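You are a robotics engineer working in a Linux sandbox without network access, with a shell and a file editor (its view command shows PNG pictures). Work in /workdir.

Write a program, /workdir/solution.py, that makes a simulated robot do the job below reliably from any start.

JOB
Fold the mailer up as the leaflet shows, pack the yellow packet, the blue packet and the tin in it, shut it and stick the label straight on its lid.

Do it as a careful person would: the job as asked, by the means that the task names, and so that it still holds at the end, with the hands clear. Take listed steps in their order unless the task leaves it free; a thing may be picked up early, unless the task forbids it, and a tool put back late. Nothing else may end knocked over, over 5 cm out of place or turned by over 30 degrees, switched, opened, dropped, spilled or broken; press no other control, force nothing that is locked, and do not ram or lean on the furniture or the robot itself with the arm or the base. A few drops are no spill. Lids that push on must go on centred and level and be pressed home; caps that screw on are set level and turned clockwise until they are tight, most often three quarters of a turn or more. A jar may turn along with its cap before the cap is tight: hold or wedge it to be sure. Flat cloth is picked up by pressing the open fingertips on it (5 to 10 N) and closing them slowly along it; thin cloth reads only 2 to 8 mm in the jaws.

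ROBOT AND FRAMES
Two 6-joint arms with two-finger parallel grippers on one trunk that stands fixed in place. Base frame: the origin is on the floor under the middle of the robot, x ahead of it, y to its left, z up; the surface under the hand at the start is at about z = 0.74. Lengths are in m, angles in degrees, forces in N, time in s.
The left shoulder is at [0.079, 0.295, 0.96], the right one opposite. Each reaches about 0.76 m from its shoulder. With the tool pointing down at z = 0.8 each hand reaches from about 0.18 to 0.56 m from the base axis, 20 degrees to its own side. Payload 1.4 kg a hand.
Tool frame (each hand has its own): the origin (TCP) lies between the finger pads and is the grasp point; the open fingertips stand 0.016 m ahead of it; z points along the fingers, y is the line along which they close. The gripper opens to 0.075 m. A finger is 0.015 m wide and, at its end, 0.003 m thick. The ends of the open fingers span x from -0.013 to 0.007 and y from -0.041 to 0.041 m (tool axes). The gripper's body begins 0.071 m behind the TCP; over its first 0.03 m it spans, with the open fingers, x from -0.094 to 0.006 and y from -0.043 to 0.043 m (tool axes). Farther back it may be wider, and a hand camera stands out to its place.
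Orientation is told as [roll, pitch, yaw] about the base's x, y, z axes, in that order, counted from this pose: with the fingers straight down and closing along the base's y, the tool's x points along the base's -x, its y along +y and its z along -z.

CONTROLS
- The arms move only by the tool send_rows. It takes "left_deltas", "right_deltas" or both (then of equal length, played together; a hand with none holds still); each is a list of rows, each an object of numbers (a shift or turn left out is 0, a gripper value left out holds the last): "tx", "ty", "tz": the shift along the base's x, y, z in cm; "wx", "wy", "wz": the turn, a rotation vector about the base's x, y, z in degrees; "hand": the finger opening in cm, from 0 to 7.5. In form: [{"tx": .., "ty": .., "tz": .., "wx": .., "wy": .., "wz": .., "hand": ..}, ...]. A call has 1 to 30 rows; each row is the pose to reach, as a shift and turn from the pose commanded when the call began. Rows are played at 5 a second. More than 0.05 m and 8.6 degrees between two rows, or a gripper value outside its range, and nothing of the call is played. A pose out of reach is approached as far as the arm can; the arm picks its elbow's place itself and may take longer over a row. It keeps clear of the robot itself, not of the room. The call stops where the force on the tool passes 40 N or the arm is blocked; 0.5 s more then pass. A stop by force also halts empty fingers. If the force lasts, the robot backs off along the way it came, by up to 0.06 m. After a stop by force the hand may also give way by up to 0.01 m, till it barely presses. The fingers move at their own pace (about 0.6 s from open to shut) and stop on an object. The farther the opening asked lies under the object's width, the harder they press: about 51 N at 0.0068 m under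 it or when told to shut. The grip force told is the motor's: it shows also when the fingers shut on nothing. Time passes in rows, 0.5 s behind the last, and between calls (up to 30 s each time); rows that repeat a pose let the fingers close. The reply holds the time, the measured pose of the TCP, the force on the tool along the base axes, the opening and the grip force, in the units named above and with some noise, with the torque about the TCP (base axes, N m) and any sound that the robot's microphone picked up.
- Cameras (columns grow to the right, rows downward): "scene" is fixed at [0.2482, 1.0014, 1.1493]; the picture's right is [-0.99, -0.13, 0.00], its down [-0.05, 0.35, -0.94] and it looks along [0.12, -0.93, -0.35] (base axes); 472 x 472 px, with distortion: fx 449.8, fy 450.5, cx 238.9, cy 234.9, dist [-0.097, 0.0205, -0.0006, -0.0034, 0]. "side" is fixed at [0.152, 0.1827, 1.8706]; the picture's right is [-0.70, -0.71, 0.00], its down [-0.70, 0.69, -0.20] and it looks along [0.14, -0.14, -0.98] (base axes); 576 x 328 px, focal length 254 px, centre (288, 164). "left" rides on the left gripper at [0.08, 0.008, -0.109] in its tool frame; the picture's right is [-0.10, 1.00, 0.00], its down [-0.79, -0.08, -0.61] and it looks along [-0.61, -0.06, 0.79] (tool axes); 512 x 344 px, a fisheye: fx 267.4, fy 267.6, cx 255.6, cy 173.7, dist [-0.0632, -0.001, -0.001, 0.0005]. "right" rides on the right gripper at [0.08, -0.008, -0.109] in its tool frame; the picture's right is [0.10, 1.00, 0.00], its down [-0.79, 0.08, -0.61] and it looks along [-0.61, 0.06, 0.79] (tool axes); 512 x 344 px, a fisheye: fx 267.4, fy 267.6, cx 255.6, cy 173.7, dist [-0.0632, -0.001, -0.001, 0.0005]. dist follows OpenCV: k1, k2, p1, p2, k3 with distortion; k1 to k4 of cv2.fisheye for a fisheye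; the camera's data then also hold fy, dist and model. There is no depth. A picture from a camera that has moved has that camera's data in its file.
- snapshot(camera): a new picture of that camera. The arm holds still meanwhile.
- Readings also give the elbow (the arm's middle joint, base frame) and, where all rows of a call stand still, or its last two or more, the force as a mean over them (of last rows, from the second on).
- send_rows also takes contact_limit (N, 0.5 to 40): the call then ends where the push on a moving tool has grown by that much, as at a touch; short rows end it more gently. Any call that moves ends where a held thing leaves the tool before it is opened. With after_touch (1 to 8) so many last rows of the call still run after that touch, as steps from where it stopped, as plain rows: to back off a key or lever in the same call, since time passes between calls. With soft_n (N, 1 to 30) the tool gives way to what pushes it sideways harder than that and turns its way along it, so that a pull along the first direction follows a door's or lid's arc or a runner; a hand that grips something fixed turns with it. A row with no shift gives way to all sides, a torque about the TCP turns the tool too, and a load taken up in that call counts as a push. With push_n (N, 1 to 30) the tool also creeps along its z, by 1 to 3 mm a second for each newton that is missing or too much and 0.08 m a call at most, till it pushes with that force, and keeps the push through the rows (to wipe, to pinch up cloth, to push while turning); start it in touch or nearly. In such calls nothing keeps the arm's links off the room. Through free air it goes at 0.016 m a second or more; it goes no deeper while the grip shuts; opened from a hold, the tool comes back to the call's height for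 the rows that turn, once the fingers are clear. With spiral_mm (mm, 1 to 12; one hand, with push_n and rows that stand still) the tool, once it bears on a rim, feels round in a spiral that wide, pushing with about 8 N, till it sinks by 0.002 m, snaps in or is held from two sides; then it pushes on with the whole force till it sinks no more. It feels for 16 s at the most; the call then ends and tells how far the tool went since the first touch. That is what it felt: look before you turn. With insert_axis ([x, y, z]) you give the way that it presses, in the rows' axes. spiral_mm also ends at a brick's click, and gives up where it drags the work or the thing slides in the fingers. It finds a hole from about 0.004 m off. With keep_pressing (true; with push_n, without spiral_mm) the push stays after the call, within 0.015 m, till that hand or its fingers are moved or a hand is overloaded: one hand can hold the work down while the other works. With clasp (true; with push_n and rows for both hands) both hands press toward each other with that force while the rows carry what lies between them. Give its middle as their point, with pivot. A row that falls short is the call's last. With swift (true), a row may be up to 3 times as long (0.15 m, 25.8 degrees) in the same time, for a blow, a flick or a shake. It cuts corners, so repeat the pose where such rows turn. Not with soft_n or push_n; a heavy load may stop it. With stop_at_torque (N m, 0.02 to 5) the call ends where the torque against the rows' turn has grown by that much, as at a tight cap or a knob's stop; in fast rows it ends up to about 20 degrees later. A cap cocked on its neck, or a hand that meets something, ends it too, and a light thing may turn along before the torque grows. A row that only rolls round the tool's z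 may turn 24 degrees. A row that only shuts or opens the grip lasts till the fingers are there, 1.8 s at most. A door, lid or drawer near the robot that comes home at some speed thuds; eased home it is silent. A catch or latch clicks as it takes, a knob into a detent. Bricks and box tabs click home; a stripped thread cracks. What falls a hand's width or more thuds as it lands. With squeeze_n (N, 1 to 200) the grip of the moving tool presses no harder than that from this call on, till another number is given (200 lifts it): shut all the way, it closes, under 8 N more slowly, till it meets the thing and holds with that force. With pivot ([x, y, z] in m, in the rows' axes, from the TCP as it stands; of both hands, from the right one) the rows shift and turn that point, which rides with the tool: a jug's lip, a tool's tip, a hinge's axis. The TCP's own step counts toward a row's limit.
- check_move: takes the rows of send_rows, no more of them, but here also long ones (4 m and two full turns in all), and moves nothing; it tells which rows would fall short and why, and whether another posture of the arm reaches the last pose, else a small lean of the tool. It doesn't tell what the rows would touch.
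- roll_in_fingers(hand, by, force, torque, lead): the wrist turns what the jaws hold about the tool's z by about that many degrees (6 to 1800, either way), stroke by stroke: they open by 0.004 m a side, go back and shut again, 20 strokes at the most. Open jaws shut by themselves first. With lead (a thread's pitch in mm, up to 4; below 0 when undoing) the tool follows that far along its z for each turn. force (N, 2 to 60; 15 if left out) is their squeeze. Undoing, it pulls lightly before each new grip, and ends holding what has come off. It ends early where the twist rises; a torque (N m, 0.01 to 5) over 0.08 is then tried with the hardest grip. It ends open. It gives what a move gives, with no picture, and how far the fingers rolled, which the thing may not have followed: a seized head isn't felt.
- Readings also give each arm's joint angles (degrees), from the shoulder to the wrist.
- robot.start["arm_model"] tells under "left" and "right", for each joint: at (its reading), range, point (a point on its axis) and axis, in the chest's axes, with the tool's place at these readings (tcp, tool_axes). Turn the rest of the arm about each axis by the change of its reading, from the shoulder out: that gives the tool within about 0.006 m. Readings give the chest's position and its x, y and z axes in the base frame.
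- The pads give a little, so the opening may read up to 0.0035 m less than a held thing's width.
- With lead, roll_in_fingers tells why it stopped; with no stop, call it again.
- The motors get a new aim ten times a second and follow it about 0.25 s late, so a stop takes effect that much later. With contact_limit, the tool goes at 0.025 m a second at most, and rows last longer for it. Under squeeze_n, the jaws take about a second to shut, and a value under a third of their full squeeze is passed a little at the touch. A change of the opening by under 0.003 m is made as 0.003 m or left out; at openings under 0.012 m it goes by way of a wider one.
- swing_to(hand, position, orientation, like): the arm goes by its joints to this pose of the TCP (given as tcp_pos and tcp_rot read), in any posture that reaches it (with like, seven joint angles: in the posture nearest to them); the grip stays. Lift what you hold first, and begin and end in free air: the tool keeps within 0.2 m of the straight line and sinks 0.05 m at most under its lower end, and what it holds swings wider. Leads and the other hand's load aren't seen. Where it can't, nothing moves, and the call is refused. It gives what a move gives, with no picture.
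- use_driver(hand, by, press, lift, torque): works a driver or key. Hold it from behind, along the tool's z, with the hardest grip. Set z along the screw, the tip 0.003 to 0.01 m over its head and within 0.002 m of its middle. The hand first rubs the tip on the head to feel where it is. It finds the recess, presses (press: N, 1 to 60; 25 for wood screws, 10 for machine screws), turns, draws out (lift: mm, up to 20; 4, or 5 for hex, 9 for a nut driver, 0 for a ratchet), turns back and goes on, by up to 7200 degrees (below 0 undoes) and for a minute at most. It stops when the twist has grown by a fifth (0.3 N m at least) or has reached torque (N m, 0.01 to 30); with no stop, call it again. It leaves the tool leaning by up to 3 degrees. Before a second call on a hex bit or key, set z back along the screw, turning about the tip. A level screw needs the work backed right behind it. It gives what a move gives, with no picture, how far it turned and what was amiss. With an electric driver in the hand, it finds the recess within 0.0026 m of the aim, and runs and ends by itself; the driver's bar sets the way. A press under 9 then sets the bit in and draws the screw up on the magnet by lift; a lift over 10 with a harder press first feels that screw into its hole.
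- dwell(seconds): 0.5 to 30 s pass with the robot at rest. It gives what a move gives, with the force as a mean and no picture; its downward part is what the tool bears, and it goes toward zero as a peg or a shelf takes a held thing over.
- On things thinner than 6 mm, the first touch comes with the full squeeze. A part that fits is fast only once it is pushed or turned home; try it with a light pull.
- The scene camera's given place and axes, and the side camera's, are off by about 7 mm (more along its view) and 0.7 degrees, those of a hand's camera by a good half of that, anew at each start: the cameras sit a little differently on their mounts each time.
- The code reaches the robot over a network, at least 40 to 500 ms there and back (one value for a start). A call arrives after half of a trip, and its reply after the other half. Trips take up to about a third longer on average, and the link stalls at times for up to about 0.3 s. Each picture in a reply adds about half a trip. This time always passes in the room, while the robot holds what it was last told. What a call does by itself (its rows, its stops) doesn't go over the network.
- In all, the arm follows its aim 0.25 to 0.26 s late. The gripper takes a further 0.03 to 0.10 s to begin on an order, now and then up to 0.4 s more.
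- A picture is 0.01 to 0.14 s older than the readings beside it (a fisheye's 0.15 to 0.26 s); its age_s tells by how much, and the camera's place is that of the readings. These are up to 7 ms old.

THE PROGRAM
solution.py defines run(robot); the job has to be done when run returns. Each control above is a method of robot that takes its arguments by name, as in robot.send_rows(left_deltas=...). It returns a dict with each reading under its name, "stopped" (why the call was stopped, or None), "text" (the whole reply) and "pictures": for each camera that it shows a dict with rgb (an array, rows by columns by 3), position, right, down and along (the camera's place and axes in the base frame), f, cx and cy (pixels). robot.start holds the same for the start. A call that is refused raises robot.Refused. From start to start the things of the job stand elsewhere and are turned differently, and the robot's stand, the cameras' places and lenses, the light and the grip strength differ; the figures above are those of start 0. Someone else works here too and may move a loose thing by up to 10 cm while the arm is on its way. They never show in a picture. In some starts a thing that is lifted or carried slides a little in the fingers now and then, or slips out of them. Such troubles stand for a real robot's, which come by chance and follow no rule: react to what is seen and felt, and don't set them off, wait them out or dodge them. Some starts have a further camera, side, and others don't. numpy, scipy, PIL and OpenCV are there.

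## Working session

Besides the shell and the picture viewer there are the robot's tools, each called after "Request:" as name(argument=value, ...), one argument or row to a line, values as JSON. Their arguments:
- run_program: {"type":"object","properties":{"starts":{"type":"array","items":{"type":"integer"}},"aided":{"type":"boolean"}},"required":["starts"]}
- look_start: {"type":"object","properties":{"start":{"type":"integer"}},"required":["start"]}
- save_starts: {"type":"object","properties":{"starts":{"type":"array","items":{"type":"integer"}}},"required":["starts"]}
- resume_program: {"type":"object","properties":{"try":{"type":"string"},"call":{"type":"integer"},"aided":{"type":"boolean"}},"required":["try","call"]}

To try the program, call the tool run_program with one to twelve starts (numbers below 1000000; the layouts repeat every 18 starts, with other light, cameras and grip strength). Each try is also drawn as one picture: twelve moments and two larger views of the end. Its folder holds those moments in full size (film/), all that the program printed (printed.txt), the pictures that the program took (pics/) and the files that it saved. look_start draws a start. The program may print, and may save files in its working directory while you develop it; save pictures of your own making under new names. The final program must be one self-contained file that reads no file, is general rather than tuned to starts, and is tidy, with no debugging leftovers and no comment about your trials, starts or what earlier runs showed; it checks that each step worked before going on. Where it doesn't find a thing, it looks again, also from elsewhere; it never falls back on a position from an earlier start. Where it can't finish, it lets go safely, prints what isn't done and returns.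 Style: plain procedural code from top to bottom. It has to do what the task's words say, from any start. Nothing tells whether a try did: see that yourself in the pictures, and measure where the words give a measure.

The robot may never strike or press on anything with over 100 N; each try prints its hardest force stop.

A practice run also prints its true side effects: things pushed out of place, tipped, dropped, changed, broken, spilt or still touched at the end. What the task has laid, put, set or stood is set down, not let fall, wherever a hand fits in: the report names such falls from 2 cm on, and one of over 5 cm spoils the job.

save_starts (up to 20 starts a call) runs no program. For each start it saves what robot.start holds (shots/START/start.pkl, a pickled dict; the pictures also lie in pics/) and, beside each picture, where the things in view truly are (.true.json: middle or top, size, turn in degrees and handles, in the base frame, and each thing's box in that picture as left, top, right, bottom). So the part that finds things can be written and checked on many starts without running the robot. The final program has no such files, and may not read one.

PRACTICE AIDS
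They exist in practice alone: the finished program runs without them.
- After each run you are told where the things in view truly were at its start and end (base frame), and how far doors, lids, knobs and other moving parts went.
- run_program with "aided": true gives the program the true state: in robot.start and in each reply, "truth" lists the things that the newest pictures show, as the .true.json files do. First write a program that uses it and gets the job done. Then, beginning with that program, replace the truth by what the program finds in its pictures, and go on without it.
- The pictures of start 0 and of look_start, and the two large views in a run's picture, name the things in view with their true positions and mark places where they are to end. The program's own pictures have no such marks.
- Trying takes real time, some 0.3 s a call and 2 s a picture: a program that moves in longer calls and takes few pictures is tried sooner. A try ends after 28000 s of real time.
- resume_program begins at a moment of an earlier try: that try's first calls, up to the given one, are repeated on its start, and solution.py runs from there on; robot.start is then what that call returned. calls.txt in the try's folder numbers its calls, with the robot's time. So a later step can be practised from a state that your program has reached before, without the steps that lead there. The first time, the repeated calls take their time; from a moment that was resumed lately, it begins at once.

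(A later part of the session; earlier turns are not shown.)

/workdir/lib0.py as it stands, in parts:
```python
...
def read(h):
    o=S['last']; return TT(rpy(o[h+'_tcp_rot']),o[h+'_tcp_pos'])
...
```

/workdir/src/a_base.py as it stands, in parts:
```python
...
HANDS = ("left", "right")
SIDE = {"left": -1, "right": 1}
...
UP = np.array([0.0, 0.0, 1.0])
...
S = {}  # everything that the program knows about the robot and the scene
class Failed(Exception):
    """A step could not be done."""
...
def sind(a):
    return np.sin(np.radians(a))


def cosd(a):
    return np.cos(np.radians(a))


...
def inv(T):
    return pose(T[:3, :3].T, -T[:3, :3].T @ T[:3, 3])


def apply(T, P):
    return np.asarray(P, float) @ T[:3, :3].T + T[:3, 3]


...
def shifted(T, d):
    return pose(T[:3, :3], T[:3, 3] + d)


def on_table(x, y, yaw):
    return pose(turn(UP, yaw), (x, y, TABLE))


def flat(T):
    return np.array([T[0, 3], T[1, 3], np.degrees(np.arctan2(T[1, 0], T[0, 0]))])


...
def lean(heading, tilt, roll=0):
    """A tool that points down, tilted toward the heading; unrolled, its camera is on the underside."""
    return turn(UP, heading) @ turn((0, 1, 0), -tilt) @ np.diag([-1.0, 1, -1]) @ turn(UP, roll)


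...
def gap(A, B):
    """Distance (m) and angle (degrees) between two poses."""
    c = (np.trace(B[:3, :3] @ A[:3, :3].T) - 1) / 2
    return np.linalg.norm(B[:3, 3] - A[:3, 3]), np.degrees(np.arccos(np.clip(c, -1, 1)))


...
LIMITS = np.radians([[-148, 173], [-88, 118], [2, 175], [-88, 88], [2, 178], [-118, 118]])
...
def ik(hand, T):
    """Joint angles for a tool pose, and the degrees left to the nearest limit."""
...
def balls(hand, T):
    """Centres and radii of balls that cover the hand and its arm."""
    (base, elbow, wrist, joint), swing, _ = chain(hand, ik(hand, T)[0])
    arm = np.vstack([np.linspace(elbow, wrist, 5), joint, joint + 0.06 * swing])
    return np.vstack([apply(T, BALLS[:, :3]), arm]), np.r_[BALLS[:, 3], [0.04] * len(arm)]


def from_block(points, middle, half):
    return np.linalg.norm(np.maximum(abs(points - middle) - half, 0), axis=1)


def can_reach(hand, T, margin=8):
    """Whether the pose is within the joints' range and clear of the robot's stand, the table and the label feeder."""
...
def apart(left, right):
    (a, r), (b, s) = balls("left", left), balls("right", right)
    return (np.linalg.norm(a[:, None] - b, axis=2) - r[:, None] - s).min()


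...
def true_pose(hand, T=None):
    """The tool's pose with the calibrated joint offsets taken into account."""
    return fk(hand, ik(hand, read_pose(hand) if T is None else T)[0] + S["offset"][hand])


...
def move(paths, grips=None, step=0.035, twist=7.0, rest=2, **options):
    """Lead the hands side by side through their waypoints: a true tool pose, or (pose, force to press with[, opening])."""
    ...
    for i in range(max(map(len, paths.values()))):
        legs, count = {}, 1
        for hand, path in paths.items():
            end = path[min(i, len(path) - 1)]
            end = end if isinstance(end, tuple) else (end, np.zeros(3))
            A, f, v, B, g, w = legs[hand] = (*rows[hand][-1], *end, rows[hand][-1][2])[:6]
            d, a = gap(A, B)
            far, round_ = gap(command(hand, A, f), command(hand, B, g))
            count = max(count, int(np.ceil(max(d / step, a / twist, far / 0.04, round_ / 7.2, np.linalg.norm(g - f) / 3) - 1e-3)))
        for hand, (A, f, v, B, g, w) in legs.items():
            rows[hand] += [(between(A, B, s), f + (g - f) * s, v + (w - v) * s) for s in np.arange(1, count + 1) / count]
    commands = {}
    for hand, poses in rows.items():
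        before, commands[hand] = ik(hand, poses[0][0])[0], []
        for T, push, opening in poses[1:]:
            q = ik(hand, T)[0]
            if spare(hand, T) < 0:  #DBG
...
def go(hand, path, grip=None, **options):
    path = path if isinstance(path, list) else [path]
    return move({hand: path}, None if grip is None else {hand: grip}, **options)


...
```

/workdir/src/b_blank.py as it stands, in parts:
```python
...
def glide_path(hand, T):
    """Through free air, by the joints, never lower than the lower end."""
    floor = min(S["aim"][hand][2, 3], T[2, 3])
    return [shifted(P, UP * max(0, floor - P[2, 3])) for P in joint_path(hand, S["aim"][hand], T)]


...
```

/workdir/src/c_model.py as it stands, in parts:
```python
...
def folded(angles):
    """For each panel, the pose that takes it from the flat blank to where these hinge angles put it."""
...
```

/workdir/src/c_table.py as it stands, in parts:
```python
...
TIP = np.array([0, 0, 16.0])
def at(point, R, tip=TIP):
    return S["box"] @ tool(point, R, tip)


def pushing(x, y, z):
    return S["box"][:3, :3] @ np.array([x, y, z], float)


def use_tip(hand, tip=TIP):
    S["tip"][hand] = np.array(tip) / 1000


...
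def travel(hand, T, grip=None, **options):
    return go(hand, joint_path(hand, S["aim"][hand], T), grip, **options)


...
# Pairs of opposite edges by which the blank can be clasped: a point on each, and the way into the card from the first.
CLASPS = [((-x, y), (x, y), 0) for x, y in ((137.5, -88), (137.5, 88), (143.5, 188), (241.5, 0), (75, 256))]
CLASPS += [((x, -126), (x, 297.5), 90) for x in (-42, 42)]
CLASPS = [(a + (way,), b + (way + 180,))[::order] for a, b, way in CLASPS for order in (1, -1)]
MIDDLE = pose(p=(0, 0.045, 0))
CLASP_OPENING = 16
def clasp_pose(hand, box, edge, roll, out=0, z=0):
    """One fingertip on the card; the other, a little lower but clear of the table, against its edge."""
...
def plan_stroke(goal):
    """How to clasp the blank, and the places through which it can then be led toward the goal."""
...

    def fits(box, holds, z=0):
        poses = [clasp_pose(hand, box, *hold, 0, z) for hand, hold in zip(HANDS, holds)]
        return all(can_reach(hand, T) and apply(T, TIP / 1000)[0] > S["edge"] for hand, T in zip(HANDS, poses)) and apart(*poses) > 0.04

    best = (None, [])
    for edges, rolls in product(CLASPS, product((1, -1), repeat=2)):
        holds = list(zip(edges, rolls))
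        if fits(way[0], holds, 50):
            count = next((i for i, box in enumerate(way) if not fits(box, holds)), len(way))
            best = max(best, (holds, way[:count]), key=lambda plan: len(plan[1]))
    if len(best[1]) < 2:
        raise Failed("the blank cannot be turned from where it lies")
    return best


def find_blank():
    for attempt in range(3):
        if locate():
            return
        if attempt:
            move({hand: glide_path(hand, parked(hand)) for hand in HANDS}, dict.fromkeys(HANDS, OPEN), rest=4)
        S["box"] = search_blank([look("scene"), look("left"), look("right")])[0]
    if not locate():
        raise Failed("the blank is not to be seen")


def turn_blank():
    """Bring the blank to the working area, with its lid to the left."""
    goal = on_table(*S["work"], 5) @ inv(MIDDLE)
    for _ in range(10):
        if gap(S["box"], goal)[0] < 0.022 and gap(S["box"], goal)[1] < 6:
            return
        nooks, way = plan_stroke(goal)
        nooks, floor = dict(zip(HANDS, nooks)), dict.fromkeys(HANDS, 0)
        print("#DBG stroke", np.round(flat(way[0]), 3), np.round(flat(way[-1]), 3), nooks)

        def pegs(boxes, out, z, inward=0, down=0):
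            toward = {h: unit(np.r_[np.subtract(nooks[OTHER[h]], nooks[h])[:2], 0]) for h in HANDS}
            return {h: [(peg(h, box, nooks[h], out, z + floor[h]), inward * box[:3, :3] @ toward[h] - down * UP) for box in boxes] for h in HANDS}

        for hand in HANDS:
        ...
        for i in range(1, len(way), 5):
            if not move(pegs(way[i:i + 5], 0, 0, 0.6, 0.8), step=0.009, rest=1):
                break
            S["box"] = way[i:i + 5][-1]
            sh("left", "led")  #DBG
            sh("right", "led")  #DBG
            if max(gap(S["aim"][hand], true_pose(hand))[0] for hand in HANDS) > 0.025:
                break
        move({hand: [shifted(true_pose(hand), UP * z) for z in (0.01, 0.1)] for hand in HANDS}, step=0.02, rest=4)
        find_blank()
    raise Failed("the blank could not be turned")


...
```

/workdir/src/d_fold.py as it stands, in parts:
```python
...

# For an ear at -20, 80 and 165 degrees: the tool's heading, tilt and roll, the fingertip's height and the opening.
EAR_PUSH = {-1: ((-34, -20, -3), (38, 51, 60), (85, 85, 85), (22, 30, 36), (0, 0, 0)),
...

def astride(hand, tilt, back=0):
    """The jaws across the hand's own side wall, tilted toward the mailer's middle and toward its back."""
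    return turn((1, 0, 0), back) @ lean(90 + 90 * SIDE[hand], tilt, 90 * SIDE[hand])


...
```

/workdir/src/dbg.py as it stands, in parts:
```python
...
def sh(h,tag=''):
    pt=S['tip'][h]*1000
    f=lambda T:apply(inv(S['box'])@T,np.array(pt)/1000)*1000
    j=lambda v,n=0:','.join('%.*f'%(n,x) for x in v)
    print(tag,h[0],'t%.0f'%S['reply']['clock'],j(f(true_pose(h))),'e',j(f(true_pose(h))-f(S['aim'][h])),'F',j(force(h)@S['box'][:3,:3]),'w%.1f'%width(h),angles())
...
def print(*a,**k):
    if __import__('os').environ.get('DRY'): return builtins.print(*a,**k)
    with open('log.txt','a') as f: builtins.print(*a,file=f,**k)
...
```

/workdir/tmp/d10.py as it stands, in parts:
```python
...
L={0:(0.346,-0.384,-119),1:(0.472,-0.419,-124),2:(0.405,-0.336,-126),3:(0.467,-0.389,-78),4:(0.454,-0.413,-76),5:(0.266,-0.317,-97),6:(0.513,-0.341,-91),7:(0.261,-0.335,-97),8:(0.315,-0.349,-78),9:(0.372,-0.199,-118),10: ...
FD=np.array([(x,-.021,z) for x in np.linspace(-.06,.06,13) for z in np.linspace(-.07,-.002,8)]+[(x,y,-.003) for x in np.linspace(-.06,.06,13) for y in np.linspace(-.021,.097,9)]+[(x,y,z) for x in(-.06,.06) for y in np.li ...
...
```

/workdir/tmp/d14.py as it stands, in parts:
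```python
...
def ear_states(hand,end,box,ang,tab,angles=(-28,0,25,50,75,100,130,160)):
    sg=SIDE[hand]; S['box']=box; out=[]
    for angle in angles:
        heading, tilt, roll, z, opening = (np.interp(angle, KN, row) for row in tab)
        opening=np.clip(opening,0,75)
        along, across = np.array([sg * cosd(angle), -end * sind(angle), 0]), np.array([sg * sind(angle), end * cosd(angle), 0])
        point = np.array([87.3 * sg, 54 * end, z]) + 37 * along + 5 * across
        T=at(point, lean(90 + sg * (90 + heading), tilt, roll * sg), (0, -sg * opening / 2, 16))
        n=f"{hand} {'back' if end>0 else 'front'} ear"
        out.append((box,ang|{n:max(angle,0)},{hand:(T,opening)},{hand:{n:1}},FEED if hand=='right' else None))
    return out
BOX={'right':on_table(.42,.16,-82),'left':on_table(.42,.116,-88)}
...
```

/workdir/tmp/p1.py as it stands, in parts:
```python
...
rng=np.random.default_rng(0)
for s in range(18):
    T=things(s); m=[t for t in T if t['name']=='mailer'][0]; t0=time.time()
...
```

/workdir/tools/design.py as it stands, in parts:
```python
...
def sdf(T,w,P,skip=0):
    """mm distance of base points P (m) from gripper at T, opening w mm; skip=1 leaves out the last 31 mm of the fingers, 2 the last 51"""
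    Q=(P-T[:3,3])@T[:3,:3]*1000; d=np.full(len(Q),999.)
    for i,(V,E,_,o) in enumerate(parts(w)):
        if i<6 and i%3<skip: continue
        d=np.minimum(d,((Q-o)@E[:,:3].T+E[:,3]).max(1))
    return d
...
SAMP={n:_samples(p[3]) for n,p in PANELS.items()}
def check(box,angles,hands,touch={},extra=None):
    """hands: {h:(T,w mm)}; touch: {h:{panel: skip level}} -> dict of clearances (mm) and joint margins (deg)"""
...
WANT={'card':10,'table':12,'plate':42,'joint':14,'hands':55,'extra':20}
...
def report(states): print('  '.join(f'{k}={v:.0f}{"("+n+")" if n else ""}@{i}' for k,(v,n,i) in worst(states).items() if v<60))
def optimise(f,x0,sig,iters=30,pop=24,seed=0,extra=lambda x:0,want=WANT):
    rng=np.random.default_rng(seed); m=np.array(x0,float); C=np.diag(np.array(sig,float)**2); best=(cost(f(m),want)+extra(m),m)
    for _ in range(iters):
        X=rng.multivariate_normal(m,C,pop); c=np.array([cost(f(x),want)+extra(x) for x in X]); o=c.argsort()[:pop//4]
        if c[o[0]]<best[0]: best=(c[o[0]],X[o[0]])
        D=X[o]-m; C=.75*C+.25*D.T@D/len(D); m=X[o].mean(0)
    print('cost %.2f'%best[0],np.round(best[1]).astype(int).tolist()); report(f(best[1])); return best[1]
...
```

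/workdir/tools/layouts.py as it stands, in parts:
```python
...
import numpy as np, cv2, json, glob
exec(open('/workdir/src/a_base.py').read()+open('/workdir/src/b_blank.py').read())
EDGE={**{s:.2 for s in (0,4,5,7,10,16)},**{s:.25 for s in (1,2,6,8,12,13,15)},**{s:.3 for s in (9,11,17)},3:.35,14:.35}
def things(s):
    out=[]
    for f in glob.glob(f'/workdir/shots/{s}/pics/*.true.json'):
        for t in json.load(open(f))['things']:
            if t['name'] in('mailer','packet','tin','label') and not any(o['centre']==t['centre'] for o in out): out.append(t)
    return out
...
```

View /workdir/tmp/a.png

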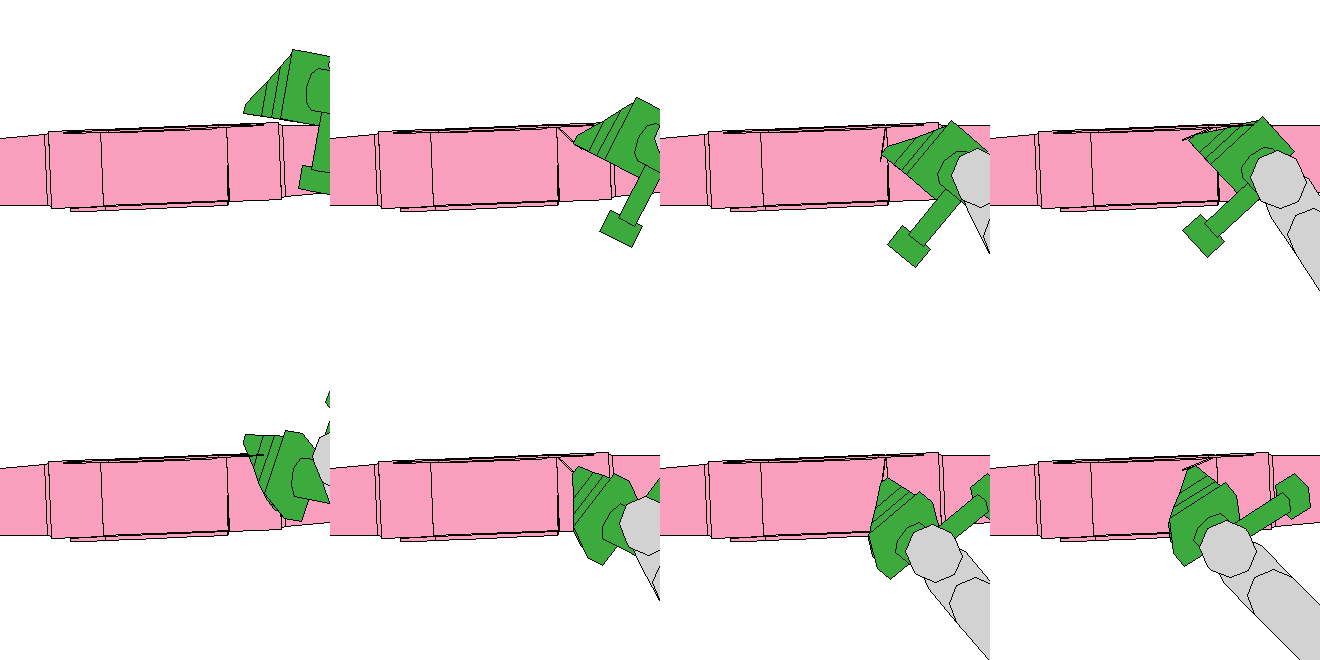

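```bash
cd /workdir; cat > tmp/t.py <<'E'
import sys; sys.path.insert(0,'/workdir/tmp')
import d14
from d14 import *
d14.KN=(-20,45,100,150)
fe=int(sys.argv[1])
def f(x):
    tab=np.r_[x[:16].reshape(4,4),[[0,0,x[16],x[17]]]]; st=[]
    for hand in HANDS: st+=ear_states(hand,1,BOX[hand],{'front':86,'back':91,f'{hand} front ear':fe},tab,(-28,0,25,50,75,100,125,148) if hand=='right' else (-28,75,148))
    return st
x0=[-10,-25,-38,-42, 68,66,64,64, 90,90,70,40, 30,32,38,42, 0,10]
optimise(f,x0,[6]*4+[5]*4+[12]*4+[5]*4+[10,15],iters=28,pop=24,want=WANT|{'card':15,'extra':18},extra=lambda x:sum(max(0,z-48)**2+max(0,20-z)**2 for z in x[12:16])*.01+max(0,x[0]*-1-18)**2*.01)
E
(python3 tmp/t.py 90 > tmp/o1.txt &  python3 tmp/t.py 0 > tmp/o2.txt; wait); cat tmp/o1.txt tmp/o2.txt
```

```text
cost 1.20 [-8, -36, -47, -73, 62, 61, 59, 54, 93, 101, 55, -7, 34, 49, 53, 51, -11, 22]
l card=13(front)@2  l table=28@0  l joint=26(q5)@0  r card=4(right front ear)@9  r table=28@3  r joint=31(far)@3  r extra=37@5
cost 0.06 [-10, -20, -46, -74, 68, 56, 65, 55, 92, 97, 60, -1, 48, 41, 46, 47, 10, 5]
l card=14(front)@2  l table=30@2  l joint=20(q5)@0  r card=15(front)@10  r table=20@9  r joint=29(q5)@3  r extra=39@3
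```

```bash
cd /workdir; sed -i 's/+ 37 \* along/+ 35 * along/; s/{hand:{n:1}}/{hand:{n:1,hand+" front ear":.5}}/' tmp/d14.py; sed -i 's/^x0=.*/x0=[-10,-28,-46,-70, 65,60,60,55, 92,98,58,0, 36,42,47,48, 0,10]/; s/z-48/z-47/; s/iters=28/iters=40,seed=int(sys.argv[2])/' tmp/t.py; (python3 tmp/t.py 92 1 > tmp/o1.txt &  python3 tmp/t.py 92 2 > tmp/o2.txt; wait); cat tmp/o1.txt tmp/o2.txt
```

```text
cost 0.22 [-3, -33, -39, -76, 70, 56, 56, 55, 78, 76, 97, -6, 46, 45, 47, 48, -19, -26]
l card=14(back)@2  l table=32@0  l joint=19(q5)@0  r card=9(right front ear)@9  r table=32@3  r joint=24(q5)@3  r extra=30@4
cost 0.21 [-5, -35, -30, -76, 65, 60, 62, 56, 92, 71, 101, -2, 44, 45, 48, 47, -41, 19]
l card=14(back)@2  l table=29@2  l joint=24(q5)@0  r card=10(right wing)@9  r table=29@10  r joint=26(far)@3  r extra=37@3
```

```bash
cd /workdir; sed -i 's/{hand:{n:1,hand+" front ear":.5}}/{hand:{n:1}}/' tmp/d14.py; cat > tmp/t.py <<'E'
import sys; sys.path.insert(0,'/workdir/tmp')
import d14
from d14 import *
d14.KN=(-20,40,75,105,155)
def f(x,A=(-28,-5,15,30,45,60,75,90,105,130,155)):
    tab=np.r_[x[:15].reshape(3,5),[[x[15],x[16],x[16],x[17],x[17]]],[[0]*5]]; st=[]
    for hand in HANDS: st+=ear_states(hand,1,BOX[hand],{'front':86,'back':91,f'{hand} front ear':90},tab,A if hand=='right' else (-28,45,90,155))
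    return st
x0=np.array([-10,-32,-55,-78,-88, 65,62,52,34,30, 90,90,90,90,90, 36,42,42],float)
for s in f(x0): report([s])
optimise(f,x0,[5]*5+[4]*5+[7]*5+[4]*3,iters=22,pop=24,want=WANT|{'card':20,'extra':22,'joint':18},extra=lambda x:sum(max(0,z-45)**2+max(0,25-z)**2 for z in x[15:])*.01+max(0,x[0]*-1-18)**2*.01+((x[10:15]-90)**2).sum()*1e-4)
E
python3 tmp/t.py
```

```text
l card=14(left back ear)@0  l table=30@0  l joint=23(q5)@0
l card=15(left back ear)@0  l table=43@0  l joint=34(q5)@0
l card=8(left front ear)@0  l joint=29(q3)@0
l card=12(left wing)@0  l joint=15(q6)@0
r card=14(right back ear)@0  r table=30@0  r joint=32(q5)@0  r extra=41@0
r card=10(right back ear)@0  r table=33@0  r joint=36(q5)@0  r extra=41@0
r card=12(right back ear)@0  r table=36@0  r joint=43(q5)@0  r extra=40@0
r card=13(right back ear)@0  r table=39@0  r joint=49(q5)@0  r extra=36@0
r card=15(right back ear)@0  r table=43@0  r joint=48(q6)@0  r extra=38@0
r card=15(right back ear)@0  r table=50@0  r joint=40(q6)@0  r extra=48@0
r card=15(right back ear)@0  r table=56@0  r joint=32(q6)@0  r extra=51@0
r card=7(right front ear)@0  r joint=21(q6)@0  r extra=50@0
r card=3(right front ear)@0  r joint=7(q6)@0  r extra=51@0
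r card=8(right front ear)@0  r joint=1(q6)@0  r extra=54@0
r card=11(right wing)@0  r joint=-6(q6)@0
cost 2.83 [-2, -33, -40, -70, -88, 63, 57, 63, 33, 40, 91, 73, 70, 90, 75, 41, 45, 51]
l card=9(left wing)@3  l table=37@0  l joint=22(q4)@0  r card=9(right wing)@14  r table=37@4  r joint=11(q6)@14  r extra=31@5
```

```bash
cd /workdir; cat > tmp/t.py <<'E'
import sys; sys.path.insert(0,'/workdir/tmp')
import d14
from d14 import *
d14.KN=(-20,50,100,150)
def f(x,A=(-28,0,25,50,65,80,95,110,130,150)):
    tab=np.r_[x[:12].reshape(3,4),[[x[12],x[13],x[14],x[14]]],[[0]*4]]; st=[]
    for hand in HANDS: st+=ear_states(hand,1,BOX[hand],{'front':86,'back':91,f'{hand} front ear':90},tab,A if hand=='right' else (-28,150))
    return st
def c(x):
    t=0
    for s in f(x):
        h=list(s[2])[0]; n=h+' back ear'; fe=h+' front ear'
        r=check(s[0],s[1],s[2],{h:{n:3,fe:3}},s[4])
        for k,(v,_) in r.items(): w={'card':22,'table':15,'plate':42,'joint':15,'extra':22}[k.split()[-1]]; t+=max(0,1-v/w)**2
        T,w=s[2][h]; F=folded(s[1])
        t+=.5*max(0,1-(sdf(T,w,apply(s[0]@F[fe],SAMP[fe])).min()-1.35)/10)**2+.5*max(0,1-(sdf(T,w,apply(s[0]@F[n],SAMP[n]),1).min()-1.35)/6)**2
    return t+sum(max(0,z-46)**2+max(0,25-z)**2 for z in x[12:])*.01+max(0,-x[0]-18)**2*.01
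from scipy.optimize import minimize
x0=np.array({'a':[-8,-35,-65,-85, 65,60,45,35, 90,85,70,60, 36,44,45],'b':[-8,-33,-50,-72, 65,60,58,52, 90,90,50,0, 36,44,45]}[sys.argv[1]],float)
r=minimize(c,x0,method='Powell',bounds=[(v-25,v+25) for v in x0],options=dict(maxfev=1200,xtol=.5,ftol=1e-2))
print(r.fun,np.round(r.x).astype(int).tolist())
for s in f(r.x): report([s])
E
(python3 tmp/t.py a > tmp/o1.txt &  python3 tmp/t.py b > tmp/o2.txt; wait); cat tmp/o1.txt tmp/o2.txt
```

```text
1.6599425011271651 [-1, -58, -78, -103, 67, 70, 40, 39, 80, 71, 68, 58, 40, 46, 52]
l card=16(left back ear)@0  l table=31@0  l joint=18(q4)@0
l card=11(front)@0  l joint=30(q6)@0
r card=15(right back ear)@0  r table=31@0  r joint=18(far)@0  r extra=36@0
r card=13(right back ear)@0  r table=32@0  r joint=36(q5)@0  r extra=37@0
r card=14(right back ear)@0  r table=32@0  r joint=37(q4)@0  r extra=25@0
r card=15(right back ear)@0  r table=33@0  r joint=22(q4)@0  r extra=32@0
r card=17(right back ear)@0  r table=49@0  r joint=40(q4)@0  r extra=57@0
r card=14(right front ear)@0  r joint=40(q6)@0
r card=5(right front ear)@0  r joint=34(q6)@0
r card=7(right front ear)@0  r joint=27(q6)@0
r card=8(front)@0  r joint=19(q6)@0
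r card=12(front)@0  r joint=11(q6)@0
0.8544669728541834 [-1, -58, -66, -92, 67, 70, 51, 53, 70, 83, 29, -3, 43, 46, 51]
l card=14(left back ear)@0  l table=34@0  l joint=16(q4)@0
l card=12(left front ear)@0  l table=41@0  l joint=34(q3)@0
r card=14(right back ear)@0  r table=34@0  r joint=18(far)@0  r extra=38@0
r card=14(right back ear)@0  r table=33@0  r joint=35(q5)@0  r extra=33@0
r card=15(right back ear)@0  r table=33@0  r joint=37(q4)@0  r extra=23@0
r card=15(right back ear)@0  r table=33@0  r joint=21(q4)@0  r extra=26@0
r card=17(right back ear)@0  r table=43@0  r joint=35(q4)@0  r extra=57@0
r card=12(right front ear)@0  r table=40@0  r joint=49(q4)@0
r card=6(right front ear)@0  r table=45@0
r card=4(right front ear)@0  r table=45@0
r card=5(right front ear)@0  r table=42@0
r card=12(right front ear)@0  r table=41@0  r joint=52(q5)@0
```

```bash
cd /workdir; sed -i 's/^for s in range(18):/for s in (map(int,sys.argv[1:]) if sys.argv[1:] else range(18)):/' tmp/p1.py; python3 tmp/p1.py; python3 - <<'E'
import sys; sys.path.insert(0,'tools')
from layouts import things
for s in range(18):
    m=[t for t in things(s) if t['name']=='mailer'][0]; print(s,m['centre'][:2],m['yaw'],end='; ')
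E
```

```text
0 work [0.375 0.1  ] edge 0.056  t18>0.30,0.54,75 t18>0.38,0.54,75 t10>0.46,0.54,75 | 17:5 feeder 112 0.2s
1 work [0.378 0.1  ] edge 0.043  t18>0.33,0.54,75 t18>0.41,0.54,75 t18>0.49,0.54,75 | 33:20 5:5 feeder 132 0.2s
2 work [0.44 0.1 ] edge 0.096  t18>0.39,0.54,75 t18>0.47,0.54,75 t18>0.53,0.48,75 | FAILED the blank cannot be turned from where it lies 0.1s
3 work [0.44 0.1 ] edge 0.000  t18>0.39,0.54,75 HOOK t18>0.47,0.54,75 HOOK t34>0.55,0.54,75 | 22:-34 10:5 feeder 56 0.2s
4 work [0.4 0.1] edge 0.072  t18>0.31,0.54,75 t30>0.39,0.54,75 t18>0.47,0.54,75 | 26:-19 7:5 feeder 36 0.3s
5 work [0.383 0.1  ] edge 0.036  t18>0.30,0.54,75 t18>0.38,0.54,75 | 6:5 feeder 123 0.2s
6 work [0.44 0.1 ] edge 0.073  t18>0.36,0.54,75 t18>0.44,0.54,75 t18>0.52,0.54,75 | 22:-33 10:5 feeder 0 0.2s
7 work [0.375 0.1  ] edge 0.027  t18>0.27,0.54,15 t18>0.39,0.54,75 t18>0.47,0.54,75 | 25:-14 6:5 feeder 127 0.3s
8 work [0.44 0.1 ] edge 0.035  t18>0.33,0.54,75 HOOK t22>0.41,0.54,75 t26>0.49,0.54,75 | 13:-33 10:5 feeder 98 0.2s
9 work [0.405 0.16 ] edge 0.010  t18>0.35,0.54,75 t18>0.59,0.46,0 | 6:149 2:149 2:149 2:149 2:149 2:149 2:149 2:149 feeder 17 0.3s
10 work [0.375 0.1  ] edge 0.033  t18>0.29,0.54,75 t18>0.37,0.54,75 t18>0.45,0.54,75 | 21:-10 5:5 feeder 28 0.3s
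11 work [0.435 0.1  ] edge 0.050  t18>0.39,0.54,75 HOOK t30>0.47,0.54,75 HOOK t34>0.55,0.54,75 | 6:61 11:28 7:5 feeder 19 0.2s
12 work [0.375 0.1  ] edge 0.039  t18>0.33,0.54,75 t22>0.41,0.54,75 | 21:20 5:5 feeder 151 0.2s
13 work [0.44 0.1 ] edge 0.037  t18>0.33,0.54,60 t18>0.41,0.52,60 t34>0.49,0.50,60 | 16:5 feeder 113 0.2s
14 work [0.44 0.1 ] edge 0.000  t18>0.39,0.54,75 t22>0.47,0.54,75 HOOK t18>0.53,0.48,75 | 19:-33 10:5 feeder 16 0.2s
15 work [0.44 0.1 ] edge 0.031  t18>0.32,0.54,75 t18>0.40,0.54,75 t18>0.48,0.54,75 | 31:-34 10:5 feeder 31 0.3s
16 work [0.375 0.136] edge 0.056  t18>0.30,0.54,15 t18>0.42,0.54,75 t18>0.50,0.54,75 | 15:5 feeder 59 0.2s
17 work [0.433 0.1  ] edge 0.041  HOOK t22>0.56,0.48,60 | 15:24 6:5 feeder 75 0.1s
0 [0.37, -0.064] -26.0; 1 [0.428, -0.019] 129.0; 2 [0.485, -0.043] 144.0; 3 [0.441, -0.024] -92.0; 4 [0.357, -0.085] -80.0; 5 [0.397, -0.002] 6.0; 6 [0.408, -0.07] -80.0; 7 [0.32, 0.102] -121.0; 8 [0.429, 0.017] -66.0; 9 [0.433, 0.127] 149.0; 10 [0.318, 0.043] -89.0; 11 [0.533, -0.013] 61.0; 12 [0.479, 0.087] 94.0; 13 [0.481, 0.046] -42.0; 14 [0.451, -0.053] -71.0; 15 [0.491, 0.023] -130.0; 16 [0.341, 0.116] -55.0; 17 [0.535, 0.04] 66.0; 
```

```bash
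cd /workdir; sed -i 's/apply(T, TIP \/ 1000)\[0\] > S\["edge"\] for/apply(T, TIP \/ 1000)[0] > S["edge"] - 0.035 for/' src/c_table.py; python3 tmp/p1.py 2 9; cat > tmp/t.py <<'E'
import sys; sys.path.insert(0,'/workdir/tools'); sys.path.insert(0,'/workdir/tmp')
from design import *
from d10 import L
S['feeder']=shifted(on_table(*L[9]),UP*.075); S['edge']=.31
for yaw in (149,140,120,100,80):
  box=on_table(.405,.16,yaw)@inv(MIDDLE); print('yaw',yaw)
  for edges in CLASPS:
    line=''
    ok=True
    for hand,e in zip(HANDS,edges):
        r=[]
        for roll in (1,-1):
            T=clasp_pose(hand,box,e,roll); q,m=ik(hand,T)
            r.append((can_reach(hand,T),m,np.minimum(q-LIMITS[:,0],LIMITS[:,1]-q).argmin()+1))
        p=apply(T,TIP/1000); line+=' | %s %.2f,%.2f '%(hand[0],*p[:2])+' '.join('%d m%.0f q%d'%x for x in r)
        ok&=max(x[1] for x in r)>-10
    if ok: print(edges[0][:2],line)
E
python3 tmp/t.py
```

```text
2 work [0.44 0.1 ] edge 0.096  t18>0.39,0.54,75 t18>0.47,0.54,75 t18>0.53,0.48,75 | FAILED the blank cannot be turned from where it lies 0.1s
9 work [0.405 0.16 ] edge 0.010  t18>0.35,0.54,75 t18>0.59,0.46,0 | 8:139 22:40 9:5 feeder 17 0.2s
yaw 149
(-137.5, 88)  | l 0.49,0.06 1 m6 q4 1 m8 q4 | r 0.27,0.19 0 m-56 q6 1 m66 q2
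(137.5, 88)  | l 0.27,0.19 1 m27 q3 1 m28 q3 | r 0.49,0.06 1 m52 q2 0 m-43 q6
(-143.5, 188)  | l 0.45,-0.03 0 m3 q4 0 m-18 q4 | r 0.21,0.11 0 m-49 q6 0 m66 q4
(143.5, 188)  | l 0.21,0.11 0 m32 q3 0 m19 q6 | r 0.45,-0.03 0 m60 q4 0 m-32 q6
(-75, 256)  | l 0.35,-0.05 1 m17 q6 1 m30 q4 | r 0.24,0.01 0 m-58 q6 0 m58 q4
(75, 256)  | l 0.24,0.01 0 m56 q3 0 m8 q6 | r 0.35,-0.05 1 m53 q4 0 m-37 q6
(-42, -126)  | l 0.52,0.28 0 m-27 q6 1 m58 q4 | r 0.32,-0.07 0 m52 q6 1 m19 q6
(42, -126)  | l 0.45,0.32 0 m-20 q6 1 m51 q4 | r 0.24,-0.03 0 m39 q6 0 m33 q6
yaw 140
(-137.5, 88)  | l 0.48,0.04 1 m13 q4 1 m20 q4 | r 0.28,0.21 0 m-46 q6 1 m55 q2
(137.5, 88)  | l 0.28,0.21 1 m22 q6 1 m29 q3 | r 0.48,0.04 1 m63 q2 0 m-53 q6
(-143.5, 188)  | l 0.42,-0.04 1 m15 q4 1 m12 q4 | r 0.21,0.14 0 m-36 q6 0 m62 q4
(143.5, 188)  | l 0.21,0.14 0 m24 q3 0 m22 q3 | r 0.42,-0.04 1 m66 q4 0 m-45 q6
(241.5, 0)  | l 0.25,0.34 0 m-16 q6 0 m24 q3 | r 0.61,0.04 0 m-5 q3 0 m-46 q6
(-75, 256)  | l 0.32,-0.04 1 m23 q6 1 m34 q4 | r 0.22,0.04 0 m-42 q6 0 m53 q4
(75, 256)  | l 0.22,0.04 0 m46 q3 0 m18 q6 | r 0.32,-0.04 1 m57 q4 0 m-53 q6
(-42, -126)  | l 0.54,0.26 0 m-20 q6 1 m52 q4 | r 0.28,-0.05 1 m38 q6 1 m34 q6
(42, -126)  | l 0.48,0.31 0 m-11 q6 1 m49 q4 | r 0.22,-0.00 0 m23 q6 0 m48 q6
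yaw 120
(-137.5, 88)  | l 0.43,0.03 1 m32 q4 1 m14 q6 | r 0.30,0.25 0 m-24 q6 0 m19 q2
(137.5, 88)  | l 0.30,0.25 0 m-13 q6 1 m35 q3 | r 0.43,0.03 1 m68 q2 0 m-48 q6
(-143.5, 188)  | l 0.35,-0.03 1 m33 q4 1 m24 q6 | r 0.21,0.21 0 m-11 q6 0 m34 q4
(143.5, 188)  | l 0.21,0.21 0 m9 q3 0 m18 q3 | r 0.35,-0.03 1 m60 q4 0 m-48 q6
(241.5, 0)  | l 0.33,0.38 0 m-50 q6 1 m46 q3 | r 0.56,-0.02 1 m53 q2 0 m-60 q6
(-75, 256)  | l 0.26,-0.00 0 m37 q6 0 m32 q6 | r 0.19,0.11 0 m-10 q6 0 m49 q4
(75, 256)  | l 0.19,0.11 0 m24 q3 0 m25 q3 | r 0.26,-0.00 0 m62 q4 0 m-33 q6
(-42, -126)  | l 0.57,0.21 0 m-3 q6 1 m29 q4 | r 0.21,0.00 0 m2 q6 0 m57 q3
(42, -126)  | l 0.52,0.28 0 m5 q6 1 m37 q4 | r 0.17,0.07 0 m-10 q6 0 m58 q4
yaw 100
(137.5, -88)  | l 0.51,0.31 0 m-52 q6 1 m69 q4 | r 0.56,0.06 1 m35 q2 0 m-33 q6
(137.5, 88)  | l 0.34,0.28 0 m-48 q6 1 m46 q3 | r 0.39,0.03 1 m64 q4 0 m-21 q6
(143.5, 188)  | l 0.24,0.27 0 m-39 q6 0 m22 q3 | r 0.29,0.00 1 m59 q4 0 m-14 q6
(241.5, 0)  | l 0.41,0.40 0 m-53 q6 1 m57 q4 | r 0.49,-0.06 1 m67 q2 0 m-39 q6
(-75, 256)  | l 0.21,0.06 0 m53 q3 0 m17 q6 | r 0.18,0.19 0 m13 q6 0 m11 q4
(75, 256)  | l 0.18,0.19 0 m4 q3 0 m16 q3 | r 0.21,0.06 0 m58 q4 0 m1 q6
(-42, -126)  | l 0.57,0.15 1 m11 q6 0 m-20 q4 | r 0.17,0.08 0 m-33 q6 0 m59 q4
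(42, -126)  | l 0.56,0.23 1 m19 q6 0 m5 q4 | r 0.16,0.16 0 m-36 q6 0 m67 q4
yaw 80
(137.5, -88)  | l 0.56,0.26 0 m-56 q6 1 m67 q2 | r 0.51,0.01 1 m43 q2 0 m-10 q6
(137.5, 88)  | l 0.38,0.30 0 m-48 q6 1 m60 q3 | r 0.34,0.04 1 m55 q4 0 m6 q6
(143.5, 188)  | l 0.29,0.32 0 m-38 q6 0 m35 q3 | r 0.24,0.05 0 m51 q6 0 m18 q6
(241.5, 0)  | l 0.49,0.38 0 m-36 q6 1 m62 q4 | r 0.41,-0.08 1 m60 q4 0 m-13 q6
(75, 256)  | l 0.21,0.26 0 m-59 q6 0 m16 q3 | r 0.19,0.13 0 m39 q6 0 m28 q6
```

```bash
cd /workdir; sed -i 's/L\[9\]/L[2]/; s/for yaw in (149,140,120,100,80):/for yaw in (144,):/; s/box=on_table(.405,.16,yaw)@inv(MIDDLE)/box=on_table(.485,-.043,yaw)/; s/>-10/>-20/' tmp/t.py; python3 tmp/t.py;  python3 - <<'E'
import sys; sys.path.insert(0,'/workdir/tools'); sys.path.insert(0,'/workdir/tmp')
from design import *
box=on_table(.485,-.043,144)
for edges in CLASPS:
  for rolls in product((1,-1),repeat=2):
    P=[clasp_pose(h,box,e,r) for h,e,r in zip(HANDS,edges,rolls)]
    m=[ik(h,T)[1] for h,T in zip(HANDS,P)]
    if min(m)>0: print(edges,rolls,np.round(m),round(apart(*P)*1000))
E
```

```text
yaw 144
(137.5, -88)  | l 0.43,0.10 1 m26 q6 1 m42 q6 | r 0.64,-0.05 0 m-5 q3 0 m-32 q6
(137.5, 88)  | l 0.33,-0.04 1 m48 q6 1 m20 q6 | r 0.54,-0.19 0 m45 q4 0 m-13 q6
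(143.5, 188)  | l 0.26,-0.12 1 m52 q4 1 m8 q6 | r 0.48,-0.27 0 m45 q4 0 m-2 q6
(241.5, 0)  | l 0.30,0.09 1 m41 q6 1 m31 q6 | r 0.67,-0.18 0 m-22 q3 0 m-16 q6
(75, 256)  | l 0.28,-0.21 1 m21 q4 0 m6 q6 | r 0.39,-0.29 0 m53 q4 0 m-0 q6
(-42, -126)  | l 0.59,0.03 0 m-55 q6 1 m42 q2 | r 0.35,-0.30 0 m46 q3 0 m-21 q6
(42, -126)  | l 0.52,0.08 0 m-52 q6 1 m66 q2 | r 0.28,-0.25 1 m29 q3 0 m-4 q6
((137.5, 88, 180), (-137.5, 88, 0)) (1, 1) [48. 45.] 125
((137.5, 88, 180), (-137.5, 88, 0)) (-1, 1) [20. 45.] 156
((143.5, 188, 180), (-143.5, 188, 0)) (1, 1) [52. 45.] 130
((143.5, 188, 180), (-143.5, 188, 0)) (-1, 1) [ 8. 45.] 167
((75, 256, 180), (-75, 256, 0)) (1, 1) [21. 53.] 43
((75, 256, 180), (-75, 256, 0)) (-1, 1) [ 6. 53.] 46
((-42, -126, 90), (-42, 297.5, 270)) (-1, 1) [42. 46.] 338
((42, -126, 90), (42, 297.5, 270)) (-1, 1) [66. 29.] 327
```

```bash
cd /workdir; python3 - <<'E'
import sys; sys.path.insert(0,'/workdir/tools'); sys.path.insert(0,'/workdir/tmp')
import design as D
from design import *
from d10 import L,FD
S['feeder']=shifted(on_table(*L[2]),UP*.075)
box=on_table(.485,-.043,144)
for e in ((-137.5,88,0),(-137.5,70,0),(-137.5,-70,0),(-137.5,-88,0),(-42,297.5,270),(42,297.5,270)):
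  T=clasp_pose('right',box,e,1); c,r=balls('right',T)
  print(e,np.round(T[:3,3],2).tolist(),np.round(T[:3,2],2).tolist(),np.round((from_block(apply(inv(S["feeder"]), c), (0, 0.038, -0.04), (0.06, 0.059, 0.04))-r)*1000), sdf(T,16,apply(S['feeder'],FD)).min(),ik('right',T)[1])
print(np.round(apply(S['feeder'],[(x,y,0) for x in(-.06,.06) for y in (-.021,.097)]),2).tolist())
E
```

```text
(-137.5, 88, 0) [0.53, -0.2, 0.76] [0.17, 0.38, -0.91] [109.  75. 120. 107.  48. -10. 279. 239. 204. 179. 165. 112. 151.] -1.7274552882379766 45.05301234926206
(-137.5, 70, 0) [0.54, -0.18, 0.76] [0.19, 0.41, -0.89] [125.  89. 133. 115.  57.  -5. 275. 236. 201. 178. 166. 117. 159.] 5.673119900017326 43.80038618915274
(-137.5, -70, 0) [0.63, -0.07, 0.76] [0.32, 0.56, -0.76] [256. 208. 246. 204. 167. 118. 206. 180. 170. 178. 200. 191. 242.] 88.3984747795985 12.309092517961616
(-137.5, -88, 0) [0.64, -0.06, 0.76] [0.32, 0.56, -0.76] [274. 226. 264. 221. 185. 136. 173. 156. 159. 180. 213. 208. 258.] 99.96865175395627 -4.6215149567439395
(-42, 297.5, 270) [0.35, -0.3, 0.76] [0.12, 0.03, -0.99] [ 15.  -7. -24.  51.  86. 120. 378. 318. 259. 202. 147.  73.  79.] -9.877194747105968 45.8686696077195
(42, 297.5, 270) [0.28, -0.25, 0.76] [0.11, 0.03, -0.99] [ 98.  73.  29.  93. 160. 199. 413. 352. 291. 232. 173. 109.  90.] 31.077755685881574 29.321447471233046
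[[0.42, -0.28, 0.82], [0.52, -0.34, 0.82], [0.35, -0.37, 0.82], [0.45, -0.44, 0.82]]
```

```bash
cd /workdir; python3 - <<'E'
import re
s=open('src/c_table.py').read()
a=s.index('    def fits(box, holds, z=0):'); b=s.index('def find_blank():')
s=s[:a]+'''    def fits(box, holds, z=0):
        poses = [clasp_pose(hand, box, *hold, 0, z) for hand, hold in zip(HANDS, holds)]
        return all(can_reach(hand, T) and apply(T, TIP / 1000)[0] > nearest for hand, T in zip(HANDS, poses)) and apart(*poses) > 0.04

    best = (None, [])
    for nearest in S["edge"] - np.array([0.02, 0.045, 0.08]):
        for edges, rolls in product(CLASPS, product((1, -1), repeat=2)):
            holds = list(zip(edges, rolls))
            if fits(way[0], holds, 50):
                count = next((i for i, box in enumerate(way) if not fits(box, holds)), len(way))
                best = max(best, (dict(zip(HANDS, holds)), way[:count]), key=lambda plan: len(plan[1]))
        if len(best[1]) >= min(5, len(way)):
            break
    if len(best[1]) < 2:
        raise Failed("the blank cannot be turned from where it lies")
    return best


'''+s[b:]
a=s.index('        nooks, way = plan_stroke(goal)'); b=s.index('        move({hand: [shifted(true_pose(hand), UP * z) for z in (0.01, 0.1)]')
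s=s[:a]+'''        holds, way = plan_stroke(goal)
        print("#DBG stroke", np.round(flat(way[0]), 3), np.round(flat(way[-1]), 3), holds)

        def clasped(boxes, out, z, inward=0, down=0):
            return {hand: [(clasp_pose(hand, box, edge, roll, out, z), box[:3, :3] @ (inward * cosd(edge[2]), inward * sind(edge[2]), -down)) for box in boxes]
                    for hand, (edge, roll) in holds.items()}

        for hand in HANDS:
            use_tip(hand)
        move({hand: glide_path(hand, path[0][0]) for hand, path in clasped(way[:1], 8, 50).items()}, dict.fromkeys(HANDS, CLASP_OPENING), rest=4)
        find_blank()
        if gap(S["box"], way[0])[0] > 0.012 or gap(S["box"], way[0])[1] > 5:
            continue
        move(clasped([S["box"]], 8, 8), step=0.02, rest=0)
        move(clasped([S["box"]], 8, 0, 0, 3), step=0.003)
        sh("left", "landed")  #DBG
        sh("right", "landed")  #DBG
        move(clasped([S["box"]], 0, 0, 2.5, 3), step=0.003)
        sh("left", "clasped")  #DBG
        sh("right", "clasped")  #DBG
        for i in range(1, len(way), 5):
            if not move(clasped(way[i:i + 5], 0, 0, 2.5, 3), step=0.009, rest=1):
                break
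            S["box"] = way[i:i + 5][-1]
            sh("left", "led")  #DBG
            sh("right", "led")  #DBG
            if max(gap(S["aim"][hand], true_pose(hand))[0] for hand in HANDS) > 0.02:
                break
        move(clasped([S["box"]], 4, 0, 0, 1), step=0.004, rest=0)
'''+s[b:]
s=s.replace("((137.5, -88), (137.5, 88)","((137.5, -86), (137.5, 86)")
open('src/c_table.py','w').write(s)

s=open('src/d_fold.py').read()
a=s.index('# For an ear at -20'); b=s.index('def astride(')
s=s[:a]+'''# For an ear at -20, 50, 100 and 150 degrees: the tool's heading, tilt and roll, and the fingertip's height.
EAR_PUSH = {-1: ((-34, -24, -16, -6), (38, 47, 53, 58), (85, 85, 85, 85), (22, 28, 31, 35)),
            1: ((-6, -50, -66, -88), (65, 64, 50, 50), (82, 82, 32, 0), (40, 45, 49, 49))}


def fold_ear(hand, end):
    """Turn an ear in, and on against its wall, so that it springs back no farther than square."""
    sg = SIDE[hand]
    use_tip(hand)

    def place(angle, push=0):
        heading, tilt, roll, z = (np.interp(angle, (-20, 50, 100, 150), row) for row in EAR_PUSH[end])
        along, across = np.array([sg * cosd(angle), -end * sind(angle), 0]), np.array([sg * sind(angle), end * cosd(angle), 0])
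        point = np.array([87.3 * sg, 54 * end, z]) + 35 * along + 5 * across
        return at(point, lean(90 + sg * (90 + heading), tilt, roll * sg)), pushing(*(-push * across))

    start = place(-28)[0]
    travel(hand, shifted(start, pushing(0.055 * sg, 0, 0.04)), 0, rest=0)
    go(hand, [shifted(start, pushing(0.03 * sg, 0, 0)), start], step=0.02, rest=0)
    go(hand, [place(a, 1.5) for a in (0, 25, 50, 75, 100, 130, 158)], step=0.012, rest=15)
    sh(hand, "ear")  #DBG
    go(hand, [place(a) for a in (130, 100, 75)], step=0.012, rest=0)
    go(hand, shifted(place(75)[0], pushing(0.07 * sg, 0, 0.015)), rest=0)
    sh(hand, "ears")  #DBG


'''+s[b:]
open('src/d_fold.py','w').write(s)
s=open('src/a_base.py').read()
s=s.replace("np.linalg.norm(g - f) / 3) - 1e-3)))","np.linalg.norm(g - f) / 3, abs(w - v) / 9) - 1e-3)))")
open('src/a_base.py','w').write(s)
E
grep -n "np.zeros(3), [0-9w]" src/*.py | cut -c1-200; python3 tmp/p1.py | cut -d'|' -f2 | tr '\n' ';'
```

```text
src/c_table.py:147:        go("left", [(S["aim"]["left"], np.zeros(3), 66), backed(grasp, 100)])
src/d_fold.py:158:    go(hand, [(grasp(y, 88), np.zeros(3), w) for w in (60, 45, 30, 20, 10, 0)])
src/d_fold.py:224:    go(hand, [(at((87.5 * sg, 17, 34), astride(hand, 0, 40)), np.zeros(3), 14.5)], step=0.012, twist=5, rest=0)
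src/e_lid.py:51:    go("left", [(grasp(y), np.zeros(3), w) for y, w in ((74, 60), (68, 45), (62, 30), (58, 18), (55, 10), (54, 0))], squeeze_n=200)
 17:5 feeder 112 0.2s; 33:20 5:5 feeder 132 0.2s; 2:144 FAILED the blank cannot be turned from where it lies 0.2s; 23:-29 9:5 feeder 56 0.2s; 26:-19 7:5 feeder 36 0.2s; 6:5 feeder 123 0.2s; 22:-33 10:5 feeder 0 0.2s; 26:-10 5:5 feeder 127 0.3s; 13:-33 10:5 feeder 98 0.2s; 7:144 24:35 8:5 feeder 17 0.2s; 21:-10 5:5 feeder 28 0.3s; 9:61 10:24 6:5 feeder 19 0.2s; 21:20 5:5 feeder 151 0.2s; 16:5 feeder 113 0.2s; 19:-33 10:5 feeder 16 0.2s; 32:-29 9:5 feeder 31 0.3s; 15:5 feeder 59 0.2s; 15:24 6:5 feeder 75 0.1s;
```

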